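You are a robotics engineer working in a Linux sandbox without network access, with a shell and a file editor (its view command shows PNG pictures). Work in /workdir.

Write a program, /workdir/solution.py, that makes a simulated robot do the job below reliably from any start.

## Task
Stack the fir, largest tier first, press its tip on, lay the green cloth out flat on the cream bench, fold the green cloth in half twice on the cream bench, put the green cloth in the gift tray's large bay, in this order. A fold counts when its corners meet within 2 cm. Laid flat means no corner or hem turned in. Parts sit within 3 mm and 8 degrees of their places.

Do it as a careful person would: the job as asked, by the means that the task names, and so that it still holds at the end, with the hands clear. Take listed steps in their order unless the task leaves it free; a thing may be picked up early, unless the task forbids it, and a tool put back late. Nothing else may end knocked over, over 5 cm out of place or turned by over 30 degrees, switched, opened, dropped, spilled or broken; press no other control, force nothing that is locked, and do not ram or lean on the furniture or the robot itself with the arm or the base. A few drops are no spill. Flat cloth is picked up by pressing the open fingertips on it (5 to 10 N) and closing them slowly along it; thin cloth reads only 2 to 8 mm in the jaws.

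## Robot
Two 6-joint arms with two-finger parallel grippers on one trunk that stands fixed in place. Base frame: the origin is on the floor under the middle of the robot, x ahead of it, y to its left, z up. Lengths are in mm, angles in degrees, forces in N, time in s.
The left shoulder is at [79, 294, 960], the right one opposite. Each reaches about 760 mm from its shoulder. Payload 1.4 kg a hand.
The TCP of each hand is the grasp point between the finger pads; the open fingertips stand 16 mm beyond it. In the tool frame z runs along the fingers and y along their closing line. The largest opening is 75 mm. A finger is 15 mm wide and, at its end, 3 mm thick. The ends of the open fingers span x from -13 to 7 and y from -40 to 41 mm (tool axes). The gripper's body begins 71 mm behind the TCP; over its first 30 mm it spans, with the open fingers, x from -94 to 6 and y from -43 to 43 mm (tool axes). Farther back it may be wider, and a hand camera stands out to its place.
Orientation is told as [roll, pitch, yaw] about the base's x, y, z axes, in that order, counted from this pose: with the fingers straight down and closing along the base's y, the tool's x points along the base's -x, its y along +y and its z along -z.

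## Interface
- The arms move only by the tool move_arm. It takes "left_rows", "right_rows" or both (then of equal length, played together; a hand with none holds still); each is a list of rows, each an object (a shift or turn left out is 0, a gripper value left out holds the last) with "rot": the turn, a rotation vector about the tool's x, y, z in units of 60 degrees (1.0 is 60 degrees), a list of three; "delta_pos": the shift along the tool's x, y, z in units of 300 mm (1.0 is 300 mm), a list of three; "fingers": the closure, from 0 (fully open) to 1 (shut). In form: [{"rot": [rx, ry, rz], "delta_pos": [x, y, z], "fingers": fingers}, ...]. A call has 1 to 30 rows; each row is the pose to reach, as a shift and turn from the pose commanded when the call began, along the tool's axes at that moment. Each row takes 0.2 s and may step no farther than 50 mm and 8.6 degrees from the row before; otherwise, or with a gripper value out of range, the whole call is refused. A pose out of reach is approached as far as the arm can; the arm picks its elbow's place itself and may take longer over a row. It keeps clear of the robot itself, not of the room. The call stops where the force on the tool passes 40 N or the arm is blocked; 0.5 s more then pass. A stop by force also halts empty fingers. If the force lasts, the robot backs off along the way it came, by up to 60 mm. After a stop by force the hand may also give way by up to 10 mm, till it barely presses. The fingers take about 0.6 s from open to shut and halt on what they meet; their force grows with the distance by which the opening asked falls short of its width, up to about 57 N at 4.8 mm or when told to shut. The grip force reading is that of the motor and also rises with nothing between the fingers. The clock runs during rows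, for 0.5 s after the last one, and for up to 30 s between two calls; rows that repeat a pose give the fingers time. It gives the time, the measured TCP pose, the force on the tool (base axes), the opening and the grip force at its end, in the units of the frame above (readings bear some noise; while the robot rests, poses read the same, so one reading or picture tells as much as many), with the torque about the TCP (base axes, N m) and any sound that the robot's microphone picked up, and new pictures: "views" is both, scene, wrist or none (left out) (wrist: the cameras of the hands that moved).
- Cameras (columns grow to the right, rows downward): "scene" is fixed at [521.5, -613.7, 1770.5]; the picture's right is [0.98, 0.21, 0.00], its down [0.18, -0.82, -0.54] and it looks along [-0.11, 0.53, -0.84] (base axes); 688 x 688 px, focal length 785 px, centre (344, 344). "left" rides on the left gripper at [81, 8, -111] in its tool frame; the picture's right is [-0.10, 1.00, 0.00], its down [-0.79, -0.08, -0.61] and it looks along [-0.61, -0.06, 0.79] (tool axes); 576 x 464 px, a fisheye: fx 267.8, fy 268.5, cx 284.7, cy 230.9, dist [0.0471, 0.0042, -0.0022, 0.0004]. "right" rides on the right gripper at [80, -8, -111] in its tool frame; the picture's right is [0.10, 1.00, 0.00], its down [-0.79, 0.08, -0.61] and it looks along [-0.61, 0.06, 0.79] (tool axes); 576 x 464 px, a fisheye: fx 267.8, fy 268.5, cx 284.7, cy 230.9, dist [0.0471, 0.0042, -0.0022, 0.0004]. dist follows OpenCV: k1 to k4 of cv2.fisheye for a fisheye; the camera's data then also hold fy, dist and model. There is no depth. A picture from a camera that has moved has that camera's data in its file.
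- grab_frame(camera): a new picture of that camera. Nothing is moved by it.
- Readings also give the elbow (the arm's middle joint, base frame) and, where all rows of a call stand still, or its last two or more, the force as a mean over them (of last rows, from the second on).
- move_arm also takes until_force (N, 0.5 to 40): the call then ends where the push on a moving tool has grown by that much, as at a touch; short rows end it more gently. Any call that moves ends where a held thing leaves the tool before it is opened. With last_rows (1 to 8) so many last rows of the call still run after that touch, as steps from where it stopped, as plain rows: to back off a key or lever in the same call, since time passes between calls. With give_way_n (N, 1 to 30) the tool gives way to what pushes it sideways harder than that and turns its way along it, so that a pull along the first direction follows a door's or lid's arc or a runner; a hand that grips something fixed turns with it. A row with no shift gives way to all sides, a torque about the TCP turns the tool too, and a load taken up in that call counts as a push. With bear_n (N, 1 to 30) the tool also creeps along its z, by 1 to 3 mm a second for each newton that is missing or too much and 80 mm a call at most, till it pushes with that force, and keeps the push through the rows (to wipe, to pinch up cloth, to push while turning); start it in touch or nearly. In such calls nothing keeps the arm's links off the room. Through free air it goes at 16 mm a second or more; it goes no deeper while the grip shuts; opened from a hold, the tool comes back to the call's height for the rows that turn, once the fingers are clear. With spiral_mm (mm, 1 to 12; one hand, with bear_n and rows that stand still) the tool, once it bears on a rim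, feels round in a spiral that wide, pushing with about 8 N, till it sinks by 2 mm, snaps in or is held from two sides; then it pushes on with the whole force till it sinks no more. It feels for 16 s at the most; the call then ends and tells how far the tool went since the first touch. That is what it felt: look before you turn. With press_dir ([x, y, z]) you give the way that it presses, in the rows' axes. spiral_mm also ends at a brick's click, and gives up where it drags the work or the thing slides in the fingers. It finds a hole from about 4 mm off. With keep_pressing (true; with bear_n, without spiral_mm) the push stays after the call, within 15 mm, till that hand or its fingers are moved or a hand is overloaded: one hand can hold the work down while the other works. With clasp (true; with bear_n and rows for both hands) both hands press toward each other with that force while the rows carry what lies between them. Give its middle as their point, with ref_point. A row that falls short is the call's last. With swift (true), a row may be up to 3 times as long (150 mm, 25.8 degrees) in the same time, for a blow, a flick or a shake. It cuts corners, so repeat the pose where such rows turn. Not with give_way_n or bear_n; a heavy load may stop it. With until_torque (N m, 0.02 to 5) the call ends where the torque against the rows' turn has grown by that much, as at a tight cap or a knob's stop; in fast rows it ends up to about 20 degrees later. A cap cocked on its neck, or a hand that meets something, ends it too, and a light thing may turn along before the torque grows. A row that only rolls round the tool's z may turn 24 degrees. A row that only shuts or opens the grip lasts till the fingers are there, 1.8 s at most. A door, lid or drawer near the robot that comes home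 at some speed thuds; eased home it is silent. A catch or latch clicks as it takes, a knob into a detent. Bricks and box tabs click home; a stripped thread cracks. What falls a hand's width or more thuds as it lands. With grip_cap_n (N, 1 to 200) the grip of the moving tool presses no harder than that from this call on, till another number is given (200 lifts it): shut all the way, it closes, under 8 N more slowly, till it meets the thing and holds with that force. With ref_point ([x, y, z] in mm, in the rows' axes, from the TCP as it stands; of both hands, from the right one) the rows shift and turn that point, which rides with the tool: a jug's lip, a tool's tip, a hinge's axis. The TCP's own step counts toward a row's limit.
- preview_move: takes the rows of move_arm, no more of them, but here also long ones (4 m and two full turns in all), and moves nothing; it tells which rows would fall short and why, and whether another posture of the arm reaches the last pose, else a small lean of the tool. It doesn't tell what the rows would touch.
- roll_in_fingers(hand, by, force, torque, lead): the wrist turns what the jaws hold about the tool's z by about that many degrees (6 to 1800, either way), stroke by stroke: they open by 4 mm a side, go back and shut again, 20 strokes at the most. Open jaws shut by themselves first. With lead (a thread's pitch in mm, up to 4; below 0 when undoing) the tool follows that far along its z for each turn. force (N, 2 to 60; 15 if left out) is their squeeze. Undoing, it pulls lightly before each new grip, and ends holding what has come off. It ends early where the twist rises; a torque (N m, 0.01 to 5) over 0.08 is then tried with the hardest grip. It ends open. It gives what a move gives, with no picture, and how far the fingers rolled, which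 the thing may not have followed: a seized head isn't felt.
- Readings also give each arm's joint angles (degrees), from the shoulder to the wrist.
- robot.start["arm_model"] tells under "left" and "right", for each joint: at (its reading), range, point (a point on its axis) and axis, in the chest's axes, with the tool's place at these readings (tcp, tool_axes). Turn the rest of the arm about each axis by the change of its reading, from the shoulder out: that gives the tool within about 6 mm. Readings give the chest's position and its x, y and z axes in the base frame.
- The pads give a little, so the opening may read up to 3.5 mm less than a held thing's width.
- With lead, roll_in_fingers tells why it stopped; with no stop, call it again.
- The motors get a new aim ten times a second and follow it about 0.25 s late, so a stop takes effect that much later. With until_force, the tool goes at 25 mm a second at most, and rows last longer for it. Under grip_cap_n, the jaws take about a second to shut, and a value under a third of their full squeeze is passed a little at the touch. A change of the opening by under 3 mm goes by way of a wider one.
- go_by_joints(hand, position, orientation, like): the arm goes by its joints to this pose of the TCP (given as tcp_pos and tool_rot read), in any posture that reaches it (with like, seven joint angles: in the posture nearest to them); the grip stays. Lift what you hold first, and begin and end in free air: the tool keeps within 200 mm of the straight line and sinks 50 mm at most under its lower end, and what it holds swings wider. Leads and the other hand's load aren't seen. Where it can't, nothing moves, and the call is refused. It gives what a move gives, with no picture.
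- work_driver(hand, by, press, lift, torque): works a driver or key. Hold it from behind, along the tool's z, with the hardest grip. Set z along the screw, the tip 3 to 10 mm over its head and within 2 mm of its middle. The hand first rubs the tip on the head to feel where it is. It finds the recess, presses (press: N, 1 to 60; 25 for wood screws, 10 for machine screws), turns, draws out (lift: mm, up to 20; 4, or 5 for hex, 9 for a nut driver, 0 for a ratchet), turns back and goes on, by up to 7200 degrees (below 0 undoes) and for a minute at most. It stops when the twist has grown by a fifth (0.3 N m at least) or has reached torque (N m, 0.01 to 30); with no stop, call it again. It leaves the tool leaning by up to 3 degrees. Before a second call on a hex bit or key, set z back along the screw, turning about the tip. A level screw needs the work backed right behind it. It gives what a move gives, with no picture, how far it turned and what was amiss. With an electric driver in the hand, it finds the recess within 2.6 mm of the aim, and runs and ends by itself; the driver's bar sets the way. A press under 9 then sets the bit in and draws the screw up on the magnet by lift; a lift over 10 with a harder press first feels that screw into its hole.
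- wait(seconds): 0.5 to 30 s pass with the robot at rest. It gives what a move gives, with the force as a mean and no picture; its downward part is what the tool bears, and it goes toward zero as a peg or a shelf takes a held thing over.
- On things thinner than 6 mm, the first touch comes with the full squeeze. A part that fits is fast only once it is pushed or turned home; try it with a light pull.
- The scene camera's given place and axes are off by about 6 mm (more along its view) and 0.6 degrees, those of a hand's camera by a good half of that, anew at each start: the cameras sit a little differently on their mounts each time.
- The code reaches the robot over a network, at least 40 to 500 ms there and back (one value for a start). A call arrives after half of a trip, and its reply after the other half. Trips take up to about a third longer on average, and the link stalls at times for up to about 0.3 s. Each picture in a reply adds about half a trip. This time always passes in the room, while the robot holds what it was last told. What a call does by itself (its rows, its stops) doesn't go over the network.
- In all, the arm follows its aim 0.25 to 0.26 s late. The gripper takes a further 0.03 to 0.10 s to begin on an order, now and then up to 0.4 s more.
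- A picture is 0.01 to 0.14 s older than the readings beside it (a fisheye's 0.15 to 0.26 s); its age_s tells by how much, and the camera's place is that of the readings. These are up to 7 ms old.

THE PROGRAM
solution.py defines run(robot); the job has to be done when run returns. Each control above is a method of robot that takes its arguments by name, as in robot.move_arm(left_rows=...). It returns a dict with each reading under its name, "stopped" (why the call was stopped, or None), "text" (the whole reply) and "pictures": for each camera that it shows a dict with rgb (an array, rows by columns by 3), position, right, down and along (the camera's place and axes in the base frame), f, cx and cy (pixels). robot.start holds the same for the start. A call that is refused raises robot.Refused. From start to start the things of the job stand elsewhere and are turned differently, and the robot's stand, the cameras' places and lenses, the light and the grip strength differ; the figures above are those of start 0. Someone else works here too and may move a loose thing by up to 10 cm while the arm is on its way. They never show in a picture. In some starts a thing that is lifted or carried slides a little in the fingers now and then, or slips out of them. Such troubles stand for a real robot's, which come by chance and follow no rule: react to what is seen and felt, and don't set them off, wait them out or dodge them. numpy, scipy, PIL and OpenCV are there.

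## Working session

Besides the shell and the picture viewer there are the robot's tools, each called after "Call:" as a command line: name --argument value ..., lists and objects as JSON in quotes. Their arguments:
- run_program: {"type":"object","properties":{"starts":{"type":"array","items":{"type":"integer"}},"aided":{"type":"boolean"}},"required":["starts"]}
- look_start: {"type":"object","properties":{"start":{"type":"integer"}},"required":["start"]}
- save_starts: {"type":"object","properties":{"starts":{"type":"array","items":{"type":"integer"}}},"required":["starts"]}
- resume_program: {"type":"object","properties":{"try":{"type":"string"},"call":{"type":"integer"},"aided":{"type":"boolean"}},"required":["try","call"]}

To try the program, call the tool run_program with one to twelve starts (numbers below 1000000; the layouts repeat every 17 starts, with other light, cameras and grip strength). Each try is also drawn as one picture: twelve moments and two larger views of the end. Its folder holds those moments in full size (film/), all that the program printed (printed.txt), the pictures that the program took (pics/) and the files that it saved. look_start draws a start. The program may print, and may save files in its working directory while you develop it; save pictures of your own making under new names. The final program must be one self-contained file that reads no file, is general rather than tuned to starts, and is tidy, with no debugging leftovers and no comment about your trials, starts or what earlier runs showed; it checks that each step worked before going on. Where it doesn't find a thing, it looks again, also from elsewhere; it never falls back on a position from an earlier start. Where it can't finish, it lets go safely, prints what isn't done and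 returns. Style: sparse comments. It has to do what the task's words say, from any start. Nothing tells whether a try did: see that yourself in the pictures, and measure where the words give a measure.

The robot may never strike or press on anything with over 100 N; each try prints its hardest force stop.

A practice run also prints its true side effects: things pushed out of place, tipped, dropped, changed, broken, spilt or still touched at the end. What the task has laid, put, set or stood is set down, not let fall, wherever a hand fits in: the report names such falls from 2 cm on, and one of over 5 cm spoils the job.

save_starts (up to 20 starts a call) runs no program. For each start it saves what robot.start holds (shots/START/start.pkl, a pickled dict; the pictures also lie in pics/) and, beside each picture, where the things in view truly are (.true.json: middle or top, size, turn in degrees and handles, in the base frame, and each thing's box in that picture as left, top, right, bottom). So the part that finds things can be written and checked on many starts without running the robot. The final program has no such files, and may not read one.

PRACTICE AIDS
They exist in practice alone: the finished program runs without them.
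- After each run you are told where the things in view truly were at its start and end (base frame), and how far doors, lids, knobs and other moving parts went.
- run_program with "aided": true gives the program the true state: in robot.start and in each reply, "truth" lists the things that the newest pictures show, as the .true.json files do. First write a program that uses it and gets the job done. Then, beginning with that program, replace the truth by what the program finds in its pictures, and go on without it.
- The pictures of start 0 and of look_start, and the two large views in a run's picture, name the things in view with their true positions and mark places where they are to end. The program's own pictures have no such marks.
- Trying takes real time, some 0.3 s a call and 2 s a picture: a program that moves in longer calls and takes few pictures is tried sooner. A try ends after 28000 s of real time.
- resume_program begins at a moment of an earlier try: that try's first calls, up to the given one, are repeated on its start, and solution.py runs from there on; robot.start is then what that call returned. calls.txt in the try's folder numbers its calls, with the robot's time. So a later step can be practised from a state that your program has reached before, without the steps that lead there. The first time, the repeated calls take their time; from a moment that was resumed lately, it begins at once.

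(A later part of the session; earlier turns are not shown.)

```bash
cd /workdir/dev; (time python3 t_room.py) > o1.txt 2>&1 &
cd /workdir; cat src/f_shape.py src/g_strokes.py
```

```text
# ------------------------------------------------------- the cloth's shape

CLOTH_SIZE = np.array([374.0, 298.0])
HELD_WIDTH = 0.6


def find_outline(views, bench, z):
    """The largest green patch on the bench as counter-clockwise points 2 mm apart, or None.

    Each place is judged by the first view that shows it.
    """
    low = -BENCH_SIZE / 2 - 10
    cells = at(place(bench, grid(low, -low, 1.0)), z)
    green = np.zeros(cells.shape[:2], np.float32)
    for view in views[::-1]:
        green = np.where(view.sample(view.blind, cells), green, view.sample(view.green, cells))
    green = cv2.GaussianBlur(green, (0, 0), 1.0)
    if (green > 0.07).sum() < 8000:
        return None
    mask = np.uint8(green > 0.4 * np.median(green[green > 0.07]))
    mask = cv2.morphologyEx(cv2.morphologyEx(mask, cv2.MORPH_OPEN, np.ones((3, 3))), cv2.MORPH_CLOSE, np.ones((9, 9)))
    contour = max(cv2.findContours(mask, cv2.RETR_EXTERNAL, cv2.CHAIN_APPROX_NONE)[0], key=cv2.contourArea)
    points = gaussian_filter1d(contour[:, 0, ::-1] + low, 1.5, axis=0, mode='wrap')
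    length = np.cumsum(norm(points - np.roll(points, 1, 0)))
    points = np.column_stack([np.interp(np.arange(length[0], length[-1], 2), length, c) for c in points.T])
    return place(bench, points) if area(points) > 8000 else None


def area(polygon):
    return cv2.contourArea(np.float32(polygon))


def centroid(polygon):
    moments = cv2.moments(np.float32(polygon))
    return np.array([moments['m10'], moments['m01']]) / moments['m00']


def depth_in(polygon, point):
    return cv2.pointPolygonTest(np.float32(polygon), tuple(map(float, point)), True)


def outward_normals(outline):
    return -perp(unit(np.roll(outline, -4, 0) - np.roll(outline, 4, 0)))


def fit_sheet(outline, shown, size, expected=None):
    """Corners of the sheet of this size whose hems run along most of the outline; the first side is size[0] long."""
    normals, middle = outward_normals(outline) * shown[:, None], centroid(outline)
    angles, offsets = np.arange(0, 360, 2), np.arange(-120, 121, 2.0)
    facing = heading(angles) @ normals.T > np.cos(np.radians(17))
    reach = heading(angles) @ (outline - middle).T
    shift = heading(angles[:90]) @ (np.zeros(2) if expected is None else expected[:2] - middle)
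    bands = []
    for width in size:
        votes = np.array([np.exp(-((r[f, None] - width / 2 - offsets) / 9) ** 2).sum(0) for r, f in zip(reach, facing)])
        votes = np.sqrt(votes[:90] + 10) + np.sqrt(votes[90:, ::-1] + 10)
        votes -= np.minimum(np.abs(offsets - shift[:, None]) * (0.01 if expected is None else 0.08), 3.5)
        bands.append((votes.max(1), offsets[votes.argmax(1)]))
    skew = wrap(angles[:90, None] - angles[:90] - 90, 180)
    merit = bands[0][0][:, None] + bands[1][0] - (skew / 5) ** 2
    if expected is not None:
        merit -= 3 * (np.abs(wrap(angles[:90, None] - expected[2], 180)) > 45)
    i, j = np.unravel_index(merit.argmax(), merit.shape)
    sign = np.sign(perp(heading(angles[i])) @ heading(angles[j]))
    axes = np.array([heading(angles[i]), sign * heading(angles[j])])
    corners = middle + np.linalg.solve(axes, (box(size) + [bands[0][1][i], sign * bands[1][1][j]]).T).T
    return np.array([hem_crossing(outline, normals, *np.roll(corners, 1 - k, 0)[:3]) for k in range(4)])


def hem_crossing(outline, normals, before, corner, after):
    """Where the two hems would meet, judged from their stretches nearest to the corner."""
    rows, values = [], []
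    for end, side in ((before, 1), (after, -1)):
        u = unit(end - corner)
        n = side * perp(u)
        s, d = (outline - corner) @ u, (outline - corner) @ n
        usable = (normals @ n > 0.94) & (np.abs(d) < 20) & (s > 0) & (s < norm(end - corner))
        A, line = np.column_stack([np.ones(len(s)), s / 100]), np.zeros(2)
        for spread in (15, 8, 5, 4):
            weights = usable * np.exp(-s / 60) / (1 + ((d - A @ line) / spread) ** 4)
            line = np.linalg.solve(A.T @ (A * weights[:, None]) + np.diag([0.01, 0.3]), A.T @ (weights * d))
        rows.append(n - u * line[1] / 100)
        values.append(line[0])
    return corner + np.linalg.solve(rows, values)


class Sheet:
    """The cloth as it lies: its outline, and the corners that it would have if it lay flat."""

    def __init__(self, outline, shown, size, expected=None):
        self.outline, self.shown, self.size = outline, shown, size
        self.corners = fit_sheet(outline, shown, size, expected)
        c = self.corners
        self.frame = np.array([*c.mean(0), bearing(c[1] + c[2] - c[0] - c[3])])
        self.measured = norm(c - np.roll(c, -1, 0)).reshape(2, 2).mean(0)

    def flap(self):
        """Depth and outward normal of the largest corner that the outline lacks, taken to be turned in."""
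        inner = np.array([p for p in self.outline if depth_in(self.corners, p) > -12] + [self.frame[:2]])
        normals = heading(self.frame[2] + np.arange(0, 360, 3))
        depths = (self.corners @ normals.T).max(0) - (inner @ normals.T).max(0)
        return depths.max(), normals[depths.argmax()]

    def facing(self, yaw):
        """The frame and the size, turned by quarter turns to point nearest to a yaw, and the corners in that order."""
        turns = int(round(wrap(yaw - self.frame[2]) / 90))
        frame = np.array([*self.frame[:2], yaw + wrap(self.frame[2] - yaw, 90)])
        return frame, np.roll(self.size, turns), np.roll(self.corners, -turns, 0)

    def spots(self, margin, step):
        """Points on the cloth, at least so far from its outline."""
        points = grid(self.outline.min(0), self.outline.max(0), step).reshape(-1, 2)
        return points[[depth_in(self.outline[::3], point) > margin for point in points]]

    def shows_in(self, view):
        """Whether a hand's view has the outline where it was, rather than somewhere near."""
        points, normals = self.outline[self.shown][::6], outward_normals(self.outline)[self.shown][::6]
        shifts = grid([-120, -120], [121, 121], 8).reshape(-1, 2)
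        green = cv2.morphologyEx(np.uint8(view.green > 0.05), cv2.MORPH_CLOSE, np.ones((15, 15)))
        kind = np.float32(np.where(view.blind | view.gripper, 0, np.where(green, 1, -1)))
        inside, outside = (view.sample(kind, at(points + k * normals + shifts[:, None], BENCH_Z + 2)) for k in (-10, 10))
        fits = (inside - outside > 1.5).sum(1)
        say('   shows', fits.max(), round(fits[norm(shifts) < 20].max() / max(fits.max(), 1), 2))  #dev
        return fits[norm(shifts) < 20].max() >= 0.9 * fits.max() - 3


# ------------------------------------------------------ hands on the cloth

HOVER = 40.0
PINCH_GAP = 50.0
FINGER_WEB = np.array([-90.0, 0.0, -60.0])
TILTS = at(grid([-84, -84], [85, 85], 4).reshape(-1, 2), 0.0)


def touch_pose(xy, R, rise=0.0):
    """The pose whose fingertips are on the cloth at a point of the bench, or so far above it."""
    corner = lowest_corner(R) * (abs(R[2, 0]) > 0.05)
    return at(xy, BENCH_Z + 1 + rise) - corner * [0.6, 0.6, 1], R


def tilted_way(hand, poses):
    """The poses, each tilted as far as the arm needs to reach it."""
    turns = Rotation.from_rotvec(TILTS, degrees=True).as_matrix()
    spare = np.array([slack(hand.side, p, turns @ R) for p, R in (hand.as_read(*pose) for pose in poses)])
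    wanted = np.minimum(np.arange(len(poses)) + 1, 4.5)
    tilts = np.zeros((len(poses), 3))
    for _ in range(3):
        tilts[1:-1] = gaussian_filter1d(tilts, 0.8, axis=0, mode='nearest')[1:-1]
        tilts = TILTS[(np.minimum(spare, wanted[:, None]) - 0.05 * cdist(tilts, TILTS)).argmax(1)]
    return [(p, turn(tilt) @ R) for (p, R), tilt in zip(poses, tilts)]


def stages(*frames):
    """Planar frames some 30 mm apart, through the given ones."""
    legs = [np.linspace(a, b, int(norm((b - a) * [1, 1, 3]) / 30) + 2)[1:] for a, b in zip(frames, frames[1:])]
    return np.vstack([frames[0], *legs])


def arc(start, end):
    """Planar frames that turn evenly about the one pole which takes the start to the end."""
    t, swing = np.linspace(0, 1, len(stages(start, end))), end[2] - start[2]
    chords = norm(end[:2] - start[:2]) * t * np.sinc(t * swing / 360) / np.sinc(swing / 360)
    return at(start[:2] + chords[:, None] * heading(bearing(end - start) + (t - 1) * swing / 2), start[2] + t * swing)


def carried(spots, frames):
    """The tracks of some spots that ride with the frames."""
    return np.stack([place(frame, local(frames[0], spots)) for frame in frames], -2)


def strain(mass, tracks):
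    """How far cloth that moves on some tracks would be ahead of the fingers or beside them, and so apt to bunch."""
    line = np.linspace(tracks[0], tracks[-1], 7)[:, None, :-1]
    steps = np.diff(mass, axis=1)
    front, aside = dot(mass[:, :-1] - line, unit(steps)), dot(mass[:, :-1] - line, perp(unit(steps)))
    return np.sqrt(np.average((np.maximum(front, -0.1 * front) + 0.6 * np.abs(aside)).min(0) ** 2, weights=norm(steps) + 1e-9))


def bite(yaw, slope, slant, spin=-90):
    """Jaws above and below a hem. They point along the yaw, downward by a slope and along the hem by a slant."""
    return attitude(yaw, 90 - slope) @ turn([0, 0, spin]) @ turn([0, -slant, 0])


def jaw_pose(tip, R, gap):
    """The pose and gap at which the lower fingertip is at a point."""
    return tip + gap / 2 * np.sign(R[2, 1]) * R[:, 1], R, gap


def finger_choices(cell, hand, track, swings, apart):
    """Ways for a shut hand's tip along a track, leaning to the side that apart names, as (merit, poses)."""
    tilts = TILTS[(norm(TILTS) < 56) & (TILTS % 8 == 0).all(1)]
    turns, found = Rotation.from_rotvec(tilts, degrees=True).as_matrix(), []
    for yaw in range(-150, 181, 30):
        upright = [attitude(yaw + swing, 0) for swing in np.broadcast_to(swings, len(track))]
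        spare = np.array([np.minimum(*(slack(hand.side, *hand.roughly(at(xy, BENCH_Z + z), turns @ R)) for z in (0, 40)))
                          for xy, R in zip(track, upright)])
        spare[np.array([(turns @ R @ FINGER_WEB)[:, 2] < 16 for R in upright])] = -90
        for splay in (0, 16, 32) if apart.any() else (0,):
            lean = wish = splay * np.cross(UP, at(apart, 0.0))
            for _ in range(2):
                best = (np.minimum(spare, 9) - 0.1 * cdist(lean, tilts)).argmax(1)
                lean = gaussian_filter1d(tilts[best], 0.8, axis=0, mode='nearest')
            if spare[np.arange(len(track)), best].min() < 5:
                continue
            poses = [touch_pose(xy, turn(tilt) @ R) for xy, tilt, R in zip(track, lean, upright)]
            room = min(cell.clearance(hand, *pose, 0, alone=True) for pose in poses)
            if room > 10:
                found.append((0.3 * min(room, 25) - 0.1 * norm(lean).max() - 0.1 * norm(lean - wish).max() - 0.005 * abs(yaw), poses))
    return found


def swept(hand, way):
    """The arm's spheres along a way and over its ends, where they are and where the robot's guard takes them to be."""
    poses = way[::2] + way[-1:] + [(p + HOVER * UP, R) for p, R in (way[0], way[-1])]
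    return [arm_balls(hand.side, *version, 0) for pose in poses for version in (pose, hand.roughly(*pose))]


def finger_ways(cell, tracks, swings=0.0):
    """Give one or two tracks on the bench to the shut hands. Returns their poses, or None."""
    options = []
    for hands in (cell.hands, cell.hands[::-1]):
        if (any(norm(track - SHOULDER[hand.side][:2]).max() > 650 for hand, track in zip(hands, tracks))
                or ((tracks[0] - tracks[-1])[:, 1] * np.sign(SHOULDER[hands[0].side][1])).min() < -10):
            continue
        choices = [[(merit, way, swept(hand, way)) for merit, way in finger_choices(cell, hand, track, swings, unit(track - other))]
                   for hand, track, other in zip(hands, tracks, tracks[::-1])]
        for option in itertools.product(*choices):
            merits, ways, balls = zip(*option)
            room = min(map(ball_gap, *balls)) if len(ways) > 1 else 50
            if room > 25:
                options.append((sum(merits) + 0.2 * min(room, 50), dict(zip(hands, ways))))
    for _, ways in sorted(options, key=lambda option: -option[0]):
        if all(slack(hand.side, *hand.as_read(*pose)) > 2 for hand, way in ways.items() for pose in way):
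            return ways
    return None


def pinch_choices(cell, hand, frames):
    """Rotations with which a hand can pinch along each of some frames, as (merit, first pose, the arm's spheres)."""
    found = []
    for yaw, lean in itertools.product((90, 270), range(-25, 41, 5)):
        poses = [touch_pose(frame, attitude(frame[2] + yaw, lean), rise) for rise in (0, HOVER) for frame in frames]
        spare = min(slack(hand.side, *pose) for pose in poses)
        if spare >= 4 and all(hand.reaches(*pose) for pose in poses):
            room = min(cell.clearance(hand, *pose, PINCH_GAP, alone=True) for pose in poses)
            if room > 10:
                found.append((0.5 * min(spare, 15) + 0.2 * min(room, 25) - 0.1 * abs(lean), poses[0],
                              [arm_balls(hand.side, *pose, PINCH_GAP) for pose in poses]))
    return found


def hoisting_ways(pinches, start, goal, hang):
    """Ways that hoist the cloth till it hangs free, lay it down trailing behind the hands, and draw them out.

    The frames lie midway between the pinches and point along the trailing cloth.
    """
    first, last, back = at(start, 0.0), at(goal, 0.0), at(heading(goal[2]), 0.0)
    top = last + (hang + 35) * back + (hang + 40) * UP
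    knots = [first, at(first + 0.35 * (top - first), top[2]), top, last + (hang - 30) * back + (hang - 25) * UP,
             last + 8 * UP, last - 30 * back + 24 * UP, last - 30 * back + 50 * UP]
    legs = [[first]] + [np.linspace(a, b, int(norm(b - a) / 30) + 2)[1:] for a, b in zip(knots, knots[1:])]
    ends = np.cumsum([len(leg) for leg in legs])[[0, 2, 4, 6]]
    ways = {}
    for hand, (p, R) in pinches.items():
        poses = []
        for k, middle in enumerate(np.vstack(legs), 1):
            about = turn(np.interp(k, [3, ends[1]], [0, wrap(goal[2] - start[2])]) * UP)
            tilt = turn(np.interp(k, ends[1:3], [0, 30]) * np.cross(back, UP))
            poses.append((middle + about @ (p - first), tilt @ about @ R))
        ways[hand] = tilted_way(hand, poses)
    return [{hand: way[a:b] for hand, way in ways.items()} for a, b in zip(ends, ends[1:])]


def passable(cell, ways):
    """Whether both hands have room and reach on ways that they go together."""
    return (all(hand.reaches(*pose) and cell.clearance(hand, *pose, 20, alone=True) > 8
                for hand, way in ways.items() for pose in way)
            and all(ball_gap(*(arm_balls(hand.side, *pose, 20) for hand, pose in zip(ways, poses))) > 12
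                    for poses in zip(*ways.values())))


def plan_hoist(cell, spots, start, goals, hang):
    """The hands' poses for pinching the left and the right spot, and their ways to one of some goals, or None."""
    for goal in goals:
        choices = [pinch_choices(cell, hand, at(carried(spot, [start, goal]), [start[2], goal[2]]))
                   for hand, spot in zip(cell.hands, spots)]
        options = []
        for option in itertools.product(*choices):
            merits, poses, balls = zip(*option)
            room = min(map(ball_gap, *balls))
            if room > 14:
                options.append((sum(merits) + 0.3 * min(room, 30), dict(zip(cell.hands, poses))))
        for _, pinches in sorted(options, key=lambda option: -option[0])[:8]:
            legs = hoisting_ways(pinches, start, goal, hang)
            if all(passable(cell, ways) for ways in legs):
                say('plan', start, goal, [Rotation.from_matrix(R @ DOWN).as_euler('xyz', degrees=True) for _, R in pinches.values()])  #dev
                return pinches, legs
    return None
```

```bash
cd /workdir; cat src/h_cloth.py src/z_main.py
```

```text
# --------------------------------------------------------------- the cloth

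NEAREST = 214.0  # the least x at which the fingers clear the robot's platform
OVERHANG = 29.0
NIP_OFF_EDGE = 8.0
NIP_OFF_HEM = 50.0
FOLD_SLACK = 6.0  # a released end creeps on by this much as it straightens
CREASE_BITE = 18.0
CREASE_SLANT = 12.0  # with more, the hand's camera would brush the fir


class Cloth:
    """Flattens the cloth, folds it twice and lays it into the tray."""

    def __init__(self, cell):
        self.cell = cell
        self.size, self.height = CLOTH_SIZE, 1.0
        self.sheet = self.doubted = None

    def note(self, views, expected):
        """Take the cloth's shape from some views. Returns the points of its outline where it is hidden, or None."""
        outline = find_outline(views, self.cell.bench, BENCH_Z + self.height)
        if outline is None:
            return None
        beyond = at(outline + 5 * outward_normals(outline), BENCH_Z + self.height)
        hidden = np.all([view.sample(view.blind, beyond) for view in views], 0)
        self.sheet = Sheet(outline, ~hidden & self.cell.on_bench(outline, 3 + self.height), self.size, expected)
        seen(self, views[-1]); say('hidden', hidden.sum())  #dev
        return outline[hidden]

    def look(self, expected=None):
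        """Find the cloth with the scene camera or, once it is thick, from straight above. The hands look at what stays hidden."""
        cell = self.cell
        points = cell.bench_points() if expected is None else at(
            place(expected, grid(-self.size / 2 - 45, self.size / 2 + 60, 30).reshape(-1, 2)), BENCH_Z)
        views = [cell.peer(expected) if self.height > 5 else cell.overlook(points)]
        hidden = self.note(views, expected)
        for spot in place(cell.bench, [[-50, 250], [-50, 0], [0, -280]]):
            if hidden is not None and len(hidden) < 5 + 5 * self.height:
                return
            views.append(cell.peer(spot if hidden is None else hidden[cdist(hidden, hidden).sum(1).argmin()]))
            say('NOTE peer')  #dev
            hidden = self.note(views, expected)
        if hidden is None:
            raise Failed('the cloth was not found')

    def still_there(self, view):
        """Whether a hand's view has the cloth where it was. A doubt that a fresh look did not bear out is dropped."""
        middle = self.sheet.frame[:2]
        there = self.sheet.shows_in(view) or self.doubted is not None and norm(middle - self.doubted) < 6
        self.doubted = None if there else middle
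        return there

    def has_room(self, frame, size, margin):
        """Whether a flat sheet would lie on the bench, clear of the tray."""
        hems = place(frame, sides(box(size), 40, 0)[0])
        return (self.cell.on_bench(hems, margin).all()
                and (np.abs(local(self.cell.tray, hems)) - TRAY_SIZE / 2).max(1).min() > margin + 18)

    def places(self, ideal, middle, size):
        """A few frames near an ideal one from which a sheet, its middle so far along, has room."""
        shifts = np.array([[x, y, yaw] for x in range(-40, 101, 10) for y in range(-120, 201, 20) for yaw in (-12, 0, 12)], float)
        found = []
        for frame in ideal + shifts[np.argsort(norm(shifts * [1, 0.5, 3]))]:
            if all(norm((frame - other) * [1, 0.6, 2.5]) > 28 for other in found) and self.has_room(ahead(frame, middle), size, 20):
                found.append(frame)
        return found[:10]

    def flatten(self):
        self.cell.note_tray(self.cell.overlook(self.cell.bench_points()))
        self.look()
        for attempt in range(7):
            depth, normal = self.sheet.flap()
            lack = self.size - self.sheet.measured
            if depth < 14 + 2 * max(attempt - 2, 0):
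                if lack.max() < 12:
                    return
                # A whole hem is turned in. Of the two that it may be, the farther one was not draped last.
                normal = heading(wrap(self.sheet.frame[2] + 90 * lack.argmax(), 180))
            if attempt < 6:
                step('d')  #dev
                self.drape(normal)
        raise Failed('the cloth does not lie flat')

    def drape(self, normal):
        """Let one side hang over the near edge, held by two fingers, so that it falls open, and draw it up again."""
        cell = self.cell
        edge = cell.bench[0] - BENCH_SIZE[0] / 2
        yaw = wrap(bearing(-normal))
        yaw -= np.clip(yaw, -12, 12)
        for attempt, offset in enumerate((0, 0, -30, 30, 0, -60)):
            frame, size, corners = self.sheet.facing(yaw)
            spots, yaw = self.sheet.spots(24, 5), frame[2]
            pins = spots[cdist(corners[1:3], spots).argmin(1)]
            hold = np.array([*pins.mean(0), yaw + wrap(bearing(pins[1] - pins[0]) - 90 - yaw)])
            front, side = local(frame, hold)
            spread = np.clip(size[1] + 2 - norm(corners[2] - corners[1]), 0, 16) * unit(pins - hold[:2]) / 2
            ways = None
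            for y in (125, 150, 100, 175, 70) if abs(hold[2]) < 20 + 3 * attempt else ():
                frames = stages(hold, np.array([max(edge + 22, NEAREST), y + side, 0.0]),
                                np.array([max(edge + 20, 255) + size[0] / 2 + front, y + side, hold[2] - yaw]))
                ways = finger_ways(cell, carried(pins, frames) + np.linspace(0, spread, len(frames), axis=1))
                say('drape', hold, y, spread[0], bool(ways))  #dev
                if ways:
                    break
            if not ways:
                yaw += self.shift(hold, np.array([edge - local(hold, self.sheet.outline)[:, 0].min() + 5, 125 + offset + side, 0.0]))
            elif self.tow(ways, frames, 10):
                return
        raise Failed('the hands cannot take hold of the cloth')

    def shift(self, frame, goal):
        """Slide the cloth under a finger or two, so that a frame on it comes nearer to a goal. Returns the turn made."""
        cell, sheet = self.cell, self.sheet
        mass, ring = sheet.spots(0, 30), sheet.outline - 28 * outward_normals(sheet.outline)
        spots = sheet.spots(22, 8)
        spots = spots[np.unique(cdist(np.vstack([sheet.corners, ring[::35]]), spots).argmin(1))]
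        start = np.array([*mass.mean(0), frame[2]])
        end = np.array([*place(goal, local(frame, start)), goal[2]])
        most = np.clip(end[2] - start[2], -95, 95)
        for count, share, swing in ((2, most / (end[2] - start[2] + 1e-9) if abs(most) > 10 else 1, most), (2, 1, most / 2), (1, 1, 0)):
            frames = stages(start, start + [*share * (end - start)[:2], swing])
            tracks = [track for track in carried(spots, frames) if cell.on_bench(track, 15).all() and track[:, 0].min() > NEAREST]
            moved = carried(mass, frames)
            options = sorted((option for option in itertools.combinations(tracks, count) if count == 1 or norm(option[0][0] - option[1][0]) > 130),
                             key=lambda option: strain(moved, option))
            for option in options[:40]:
                ways = finger_ways(cell, option)
                if ways:
                    say('shift', frames[0], frames[-1], [local(sheet.frame, t[0]) for t in option], 'strain', round(strain(moved, option)), round(strain(moved, options[0])))  #dev
                    return swing * self.tow(ways, frames, 7)
        raise Failed('the cloth is out of reach')

    def tow(self, ways, frames, force):
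        """Move the cloth through some frames under the shut fingers, and look at it. Tells whether it was there."""
        expected = self.sheet.frame
        there = self.approach({hand: (*way[0], 0) for hand, way in ways.items()})
        if there:
            reached = frames[self.slide(ways, force)]
            self.leave(ways)
            expected = np.array([*place(reached, local(frames[0], expected)), expected[2] + reached[2] - frames[0][2]])
        self.look(expected)
        return there

    def slide(self, ways, force):
        """Bear on the cloth along some ways. Returns the index of the pose that was reached."""
        aims = self.cell.press({hand: way[0] for hand, way in ways.items()}, force)
        offsets = {hand: aims[hand][0] - way[0][0] for hand, way in ways.items()}
        for k in range(0, min(map(len, ways.values())) - 1, 3):
            legs = {hand: way[k:k + 4] for hand, way in ways.items()}
            if not self.proceed({hand: [hand.pushing(p + offsets[hand], R, force, unit(p - q)) for (q, _), (p, R) in zip(leg, leg[1:])]
                                 for hand, leg in legs.items()}, step=15, rest=2):
                return k + 1
            lags = {hand: leg[-1][0] - hand.pose[0] for hand, leg in legs.items()}
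            say('   lags', list(lags.values()))  #dev
            for hand, lag in lags.items():
                # Too much push does no harm, too little loses the cloth. A finger that has lost it drags on the bench.
                lack = 0.35 * (force - hand.force[2]) + 0.3 * (lag[2] + offsets[hand][2])
                level = offsets[hand] + 0.5 * (lag - np.mean(list(lags.values()), 0) * (len(lags) - 1))
                offsets[hand] = at(np.clip(level, -12, 12), offsets[hand][2] - np.clip(lack, -0.3 if hand.force[2] < force + 10 else -1.5, 2.5))
                if norm(lag) > 24:
                    offsets[hand] = HOVER * UP
        return -1

    def fold_hanging(self):
        """Lift the cloth by the line of the crease, so that the halves hang together, and lay it on its side."""
        for force in (9, 10, 11, 12, 13):
            frame, (length, width), corners = self.sheet.facing(0)
            folded, ends = np.array([length / 2, width]), corners.reshape(2, 2, 2).mean(1)
            start = np.array([*ends.mean(0), bearing(ends[1] - ends[0]) - 90])
            goals = self.places(np.array([360, frame[1], 0]), length / 4 - 10, folded)
            plan = length < width and plan_hoist(self.cell, along(*ends[::-1], 999, 22), start, goals, length / 2 - 15)
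            if not plan:
                goal = self.places(np.array([420, 0, 0]), 0, sorted(self.size))[0]
                self.shift(frame, goal + [0, 0, np.copysign(90, frame[2]) * (length > width)])
            elif not self.pinch(plan[0], force):
                self.look(self.sheet.frame)
                if self.sheet.flap()[0] > 25:
                    self.flatten()
            else:
                crease = self.carry(*plan[1])
                self.size, self.height = folded, 3.0
                self.look(ahead([*crease, 0], length / 4 - 10))
                self.check_fold()
                return
        raise Failed('the hands cannot take hold of the cloth')

    def check_fold(self):
        """Layers that are askew or fall short show as an outline of the wrong size or with a corner missing."""
        say('NOTE', 'chk%+d%+d,%d' % (*(self.sheet.measured - self.size), self.sheet.flap()[0]))  #dev
        if np.abs(self.sheet.measured - self.size).max() > 28 or self.sheet.flap()[0] > 40:
            raise Failed('the corners of the fold do not meet')
        self.size = self.sheet.size = self.sheet.measured

    def off_edge(self, point):
        """How far a point is beyond the bench's left edge."""
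        return local(self.cell.bench, point)[1] - BENCH_SIZE[1] / 2

    def edge_grip(self, spot, yaw):
        """Position, slope and slant for the left hand where a line from a spot crosses the left edge, or None."""
        cell = self.cell
        p = at(spot + (self.off_edge(spot) - NIP_OFF_EDGE) * heading(yaw), BENCH_Z + 1)
        for slope, slant in itertools.product((20, 26, 32), (45, 52, 38)):
            R = bite(-90, slope, slant)
            balls = hand_balls(p, R, 60)
            if (all(slack('left', *cell.left.as_read(q, R)) > 3 and cell.clearance(cell.left, q, R, 60, alone=True) > 3
                    for q in (p, p + 30 * UP, at(p - 55 * R[:, 2], p[2])))
                    and block_gap(balls[norm(balls[:, :3] - p) > 45], (cell.bench, BENCH_SIZE, 0, BENCH_Z)) > 2):
                return p, slope, slant
        return None

    def push(self, finger, goal):
        """Slide and turn the cloth under one finger, from one frame to another."""
        frames = stages(finger, (finger + 3 * goal) / 4, goal)
        ways = finger_ways(self.cell, [frames[:, :2]], frames[:, 2] - finger[2])
        say('push', finger, goal, bool(ways))  #dev
        if not ways:
            raise Failed('the cloth is out of reach')
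        return self.tow(ways, frames, 5)

    def clamp(self, hand, tip, R, least):
        """Bring the upper finger down on the lower one, which stays at a point. Tells whether flat layers are held."""
        self.proceed({hand: [jaw_pose(tip, R, gap) for gap in np.linspace(hand.gap, 0, int(hand.gap / 5) + 1)[1:]]}, rest=3)
        say('PINCH', [hand.width]); wrist(self.cell, hand, 'in')  #dev
        return least < hand.width < 6

    def nip(self, p, R):
        """Scoop up what hangs over the edge with the left hand's lower finger, and clamp it."""
        cell, hand = self.cell, self.cell.left

        def way(*places):
            return [jaw_pose(p - at(out * unit(R[:2, 2]), -rise), R, 60) for out, rise in places]

        cell.travel(hand, *way((45, 40))[0], views='wrist')
        view = cell.glance(hand)
        stash(cell, 'edge', view)  #dev
        if not self.still_there(view):
            return False
        cell.follow({hand: way((62, 0), (55, -33), (3, -33))}, step=14, rest=1)
        cell.follow({hand: way((4, -20), (10, -9), (10, 1), (0, 1))}, step=7, rest=1)
        wrist(cell, hand, 'in')  #dev
        if self.clamp(hand, p + 2 * UP, R, 1.5):
            return True
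        cell.follow({hand: way((0, 1), (3, -33), (55, -33), (55, 50))}, step=7)
        return False

    def take_end(self):
        """Slide the strip's left end out over the bench's edge and take both its layers."""
        for _ in range(8):
            frame, (length, _), corners = self.sheet.facing(-90)
            spot = corners[2] + length * unit(corners[3] - corners[2]) - NIP_OFF_HEM * perp(heading(frame[2]))
            grip, short = self.edge_grip(spot, frame[2]), OVERHANG - self.off_edge(spot)
            say('edge', spot, frame, length, round(short), grip)  #dev
            if abs(frame[2] + 90) > 10 or not grip:
                self.shift(frame, np.array([440, min(frame[1], 150), -90]))
            elif abs(short) > 6:
                finger = ahead(frame, max(OVERHANG, OVERHANG - short) + 22 - length / 2)
                self.push(finger, finger + [0, short + 3 * np.sign(short), 0])
            elif self.nip(grip[0], bite(-90, *grip[1:])):
                return *grip, local(frame, grip[0]) - local(frame, spot) - [0, NIP_OFF_HEM]
            else:
                self.look(self.sheet.frame)
        raise Failed('the cloth cannot be taken at the edge')

    def fold_over(self):
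        """Take the strip's left end and lay it on its right end."""
        hand = self.cell.left
        p, slope, slant, (inward, aside) = self.take_end()
        frame, size, corners = self.sheet.facing(-90)
        yaw = frame[2]
        q = at(place([*corners[2], yaw], [-inward - FOLD_SLACK, aside - 2]), p[2])
        forward, span = unit(q - p), norm(q - p)
        say('grip', inward, aside, q)  #dev
        knots = [(p + 0.13 * span * forward + 0.15 * span * UP, slope + 20), ((p + q) / 2 + 0.42 * span * UP, 90)]
        knots += [(q + a * forward + b * UP, angle) for a, b, angle in ((-27, 75, 130), (-5, 45, 140), (0, 14, 145))]
        way = [(spot, bite(yaw, angle, slant - 90 - yaw)) for spot, angle in knots]
        self.proceed({hand: way}, step=10, rest=2)
        q, R = way[-1]
        wrist(self.cell, hand, 'down')  #dev
        self.let_go(hand, [(q + a * forward + b * UP, R) for a, b in ((0, 4), (20, 6), (42, 10), (50, 70))], 16)
        self.size, self.height = size * [0.5, 1] - [5, 0], 9.0
        self.look(ahead([*corners[1:3].mean(0), yaw], -self.size[0] / 2))
        self.check_fold()

    def let_go(self, hand, way, gap):
        """Open the jaws a little and draw them out from under the cloth."""
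        self.proceed({hand: [(*pose, gap) for pose in tilted_way(hand, way)]}, step=10)

    def swing_round(self, frame, goals):
        """Draw the packet round to one of some goals under a finger, set where the bench's friction does not twist it."""
        mass, spots = self.sheet.spots(0, 15), self.sheet.spots(26, 8)
        crushing = np.maximum(45 - self.size[0] / 2 - local(frame, spots)[:, 0], 0)
        options = []
        for goal in goals:
            frames = arc(frame, goal)
            drag = unit(carried(mass, frames[:2])[:, 1] - mass)
            torque = np.abs(dot(mass - spots[:, None], perp(drag)).mean(1))
            cost = torque + crushing - 0.2 * (spots - mass.mean(0)) @ unit(drag.mean(0)) + 0.1 * norm(goal - goals.mean(0))
            options.append((cost.min(), spots[cost.argmin()], frames))
        for cost, spot, frames in sorted(options, key=lambda option: option[0]):
            ways = finger_ways(self.cell, [carried(spot, frames)], frames[:, 2] - frame[2])
            if ways:
                say('swing', frame, frames[-1], local(frame, spot), round(cost), [h.side for h in ways])  #dev
                return (frames[-1, 2] - frame[2]) * self.tow(ways, frames, 5)
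        raise Failed('the cloth is out of reach')

    @staticmethod
    def crease_way(nose, slope):
        return [jaw_pose(at(ahead(nose, s), BENCH_Z + 3), bite(nose[2], slope, CREASE_SLANT, 90), 45) for s in (-16, CREASE_BITE)]

    def take_crease(self, nose, slope):
        """Slide the right hand's lower finger under the bulge of the second crease, and clamp it."""
        cell, hand = self.cell, self.cell.right
        first, last = self.crease_way(nose, slope)
        if not self.approach({hand: first}):
            return False
        offset = (cell.press({hand: first[:2]}, 2)[hand][0] - first[0]) * UP
        self.proceed({hand: [(p + offset, R) for p, R, _ in (first, first, last)]}, step=3, rest=2)
        if self.clamp(hand, at(ahead(nose, CREASE_BITE), BENCH_Z + 5) + offset, last[1], 1.8 if slope < 40 else 1.1):
            return True
        cell.follow({hand: [last, first, (first[0] + HOVER * UP, first[1])]}, step=7)
        return False

    def haul(self, nose, slope, bay):
        """Draw the packet low over the rim, so that it never hangs, and let go of it on the bay's floor."""
        hand = self.cell.right
        start, aside = local(bay, hand.pose[0])
        rim, end = BAY_SIZE / 2, CREASE_BITE - self.size[0] / 2 - 5
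        way = []
        for s in np.linspace(start, end, 21)[1:]:
            share = np.interp(s, [rim, start], [0, 1])
            z = np.interp(s, [end, end + 40, rim - 50, rim + 30, start - 30, start], [19, 39, 52, 52, 22, 5])
            way.append((at(place(bay, [s, share ** 2 * (aside + 12) - 12]), BENCH_Z + z),
                        bite(bay[2] + share * (nose[2] - bay[2]), np.interp(s, [end, end + 60, start - 80, start], [66, 60, 60, slope]), CREASE_SLANT, 90)))
        way = tilted_way(hand, way)
        self.proceed({hand: way}, step=12, rest=2)
        self.let_go(hand, [(at(ahead(bay, end - back), BENCH_Z + z), way[-1][1]) for back, z in ((0, 22), (13, 39), (25, 63), (30, 100))], 24)

    def pack(self):
        """Turn the packet's second crease toward the tray, take it there and draw it into the large bay."""
        cell = self.cell
        bay, yaw, slope = np.array([*place(cell.tray, BAY_CENTRE), cell.tray[2] + 90]), -90.0, 32.0
        yaw, slope = VAR.get('pack', (yaw, slope))  #dev
        for _ in range(10):
            say('NOTE', 'bay%d' % np.abs(local(bay, self.sheet.outline)).max())  #dev
            if np.abs(local(bay, self.sheet.outline)).max() < BAY_SIZE / 2 + 7:
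                return self.check_fold()
            frame, _, corners = self.sheet.facing(yaw)
            nose, yaw = np.array([*corners[[0, 3]].mean(0), frame[2]]), frame[2]
            distance, aside = local(bay, nose)
            say('nose', nose, distance, aside)  #dev
            if distance < 30:
                self.push(ahead(nose, 45), ahead(bay, 40 - self.size[0] / 2))
            elif not (abs(yaw - bay[2]) < 20 and distance > 190 and abs(aside) < 70
                      and all(cell.right.reaches(*pose[:2]) and cell.clearance(cell.right, *pose, alone=True) > 8 for pose in self.crease_way(nose, slope))):
                halfway = abs(yaw - bay[2]) > 110
                spots = place(bay, grid([350, -50], [451, 31], 20).reshape(-1, 2) + [60 * halfway, 0])
                yaw += self.swing_round(frame, at(spots, bay[2] + halfway * (yaw - bay[2]) / 2))
            elif self.take_crease(nose, slope):
                self.haul(nose, slope, bay)
                self.look(bay)
            else:
                # Steeper jaws reach farther over the bulge.
                slope = min(slope + 12, 66)
                self.look(self.sheet.frame)
        raise Failed('the cloth is not in the bay')

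    def approach(self, poses):
        """Bring the hands over some poses (position, rotation, gap). Tells whether they see the cloth where it was."""
        cell = self.cell
        cell.make_way(cell.other(next(iter(poses))))
        for hand, (p, R, gap) in poses.items():
            cell.warm_up(hand)
            if not cell.travel(hand, p + HOVER * UP, R, gap, views='wrist'):
                return False
            view = cell.glance(hand)
            stash(cell, 'hover', view, outline=self.sheet.outline, gripper=np.packbits(view.gripper))  #dev
            if not self.still_there(view):
                return False
        return True

    def leave(self, hands):
        self.cell.follow({hand: tilted_way(hand, [(at(hand.pose[0], BENCH_Z + z), hand.pose[1]) for z in (5, 20, 35, 50)])[1:]
                          for hand in hands}, step=16)

    def pinch(self, poses, force):
        """Gather a ridge of cloth in each hand."""
        if not self.approach({hand: (*pose, PINCH_GAP) for hand, pose in poses.items()}):
            return False
        aims = self.cell.press(poses, force)
        # Unless both fingertips bear alike, one drags the cloth along and the ridge forms off the middle.
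        for _ in range(5):
            torques = {hand: hand.torque @ R[:, 0] for hand, (_, R) in aims.items()}
            say('   torques', np.array(list(torques.values())) * 100)  #dev
            if max(map(abs, torques.values())) < 0.08:
                break
            aims = {hand: (p, R @ turn([2.5 * torques[hand], 0, 0])) for hand, (p, R) in aims.items()}
            self.cell.follow({hand: [hand.pushing(*pose, force)] for hand, pose in aims.items()}, rest=2)
        self.proceed({hand: [(*hand.pushing(*pose, force), gap) for gap in np.linspace(PINCH_GAP, 0, 9)[1:]]
                      for hand, pose in aims.items()}, rest=1)
        say('PINCH', [hand.width for hand in poses])  #dev
        if all(hand.width > HELD_WIDTH for hand in poses):
            return True
        self.proceed({hand: [(p + 5 * UP, R), (p + 5 * UP, R, 25)] for hand, (p, R) in poses.items()}, rest=1)
        self.leave(poses)
        return False

    def proceed(self, ways, **options):
        """Follow some ways, going on after a stop or two. Tells whether the hands got to their ends."""
        for _ in range(3):
            if self.cell.follow(ways, **options):
                return True
            done = np.argmin(np.sum([[norm(p - hand.pose[0]) + sum(abs(g - hand.width) for g in gap) for p, _, *gap in way]
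                                     for hand, way in ways.items()], 0))
            ways = {hand: way[min(done + 1, len(way) - 1):] for hand, way in ways.items()}
        return False

    def carry(self, up, down, away):
        """Hoist the pinched cloth, lay it down and let go. Returns where its crease lies."""
        self.proceed(up, step=24, rest=2)
        self.proceed(down, step=16, rest=1)
        ends = {hand: way[-1] for hand, way in down.items()}
        self.proceed({hand: [(p + (2 + 8 * abs(R[2, 1])) * UP, R, 16)] for hand, (p, R) in ends.items()}, rest=2)
        self.proceed(away, step=10)
        return np.mean([p[:2] for p, _ in ends.values()], 0)


def withdraw(cell):
    """Set down whatever the hands hold and take them clear of the bench."""
    for hand in cell.hands:
        try:
            p, R = hand.pose
            if hand.gap < 1 and hand.width > HELD_WIDTH:
                cell.glide(hand, at(p, BENCH_Z + 6), R, step=10, until_force=15)
                cell.grip(hand, min(hand.width + 20, 75))
            hand.load = 0.0
            cell.make_way(hand)
        except cell.robot.Refused as refusal:
            print(f'The {hand.side} hand could not withdraw: {refusal}')


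def run(robot):
    cell = Cell(robot)
    cloth = Cloth(cell)
    steps = [('find the bench', cell.learn_room), ('stack the fir and press its tip on', Fir(cell).build),
             ('lay the cloth flat', cloth.flatten), ('fold it once', cloth.fold_hanging),
             ('fold it again', cloth.fold_over), ('put it in the large bay', cloth.pack)]
    try:
        while steps:
            step(' pgfcbr'[len(steps)])  #dev
            steps[0][1]()
            steps.pop(0)
    except (Failed, robot.Refused) as reason:
        print(f'Stopped, since {reason}. Not done: {", ".join(name for name, _ in steps)}.')
    withdraw(cell)
```

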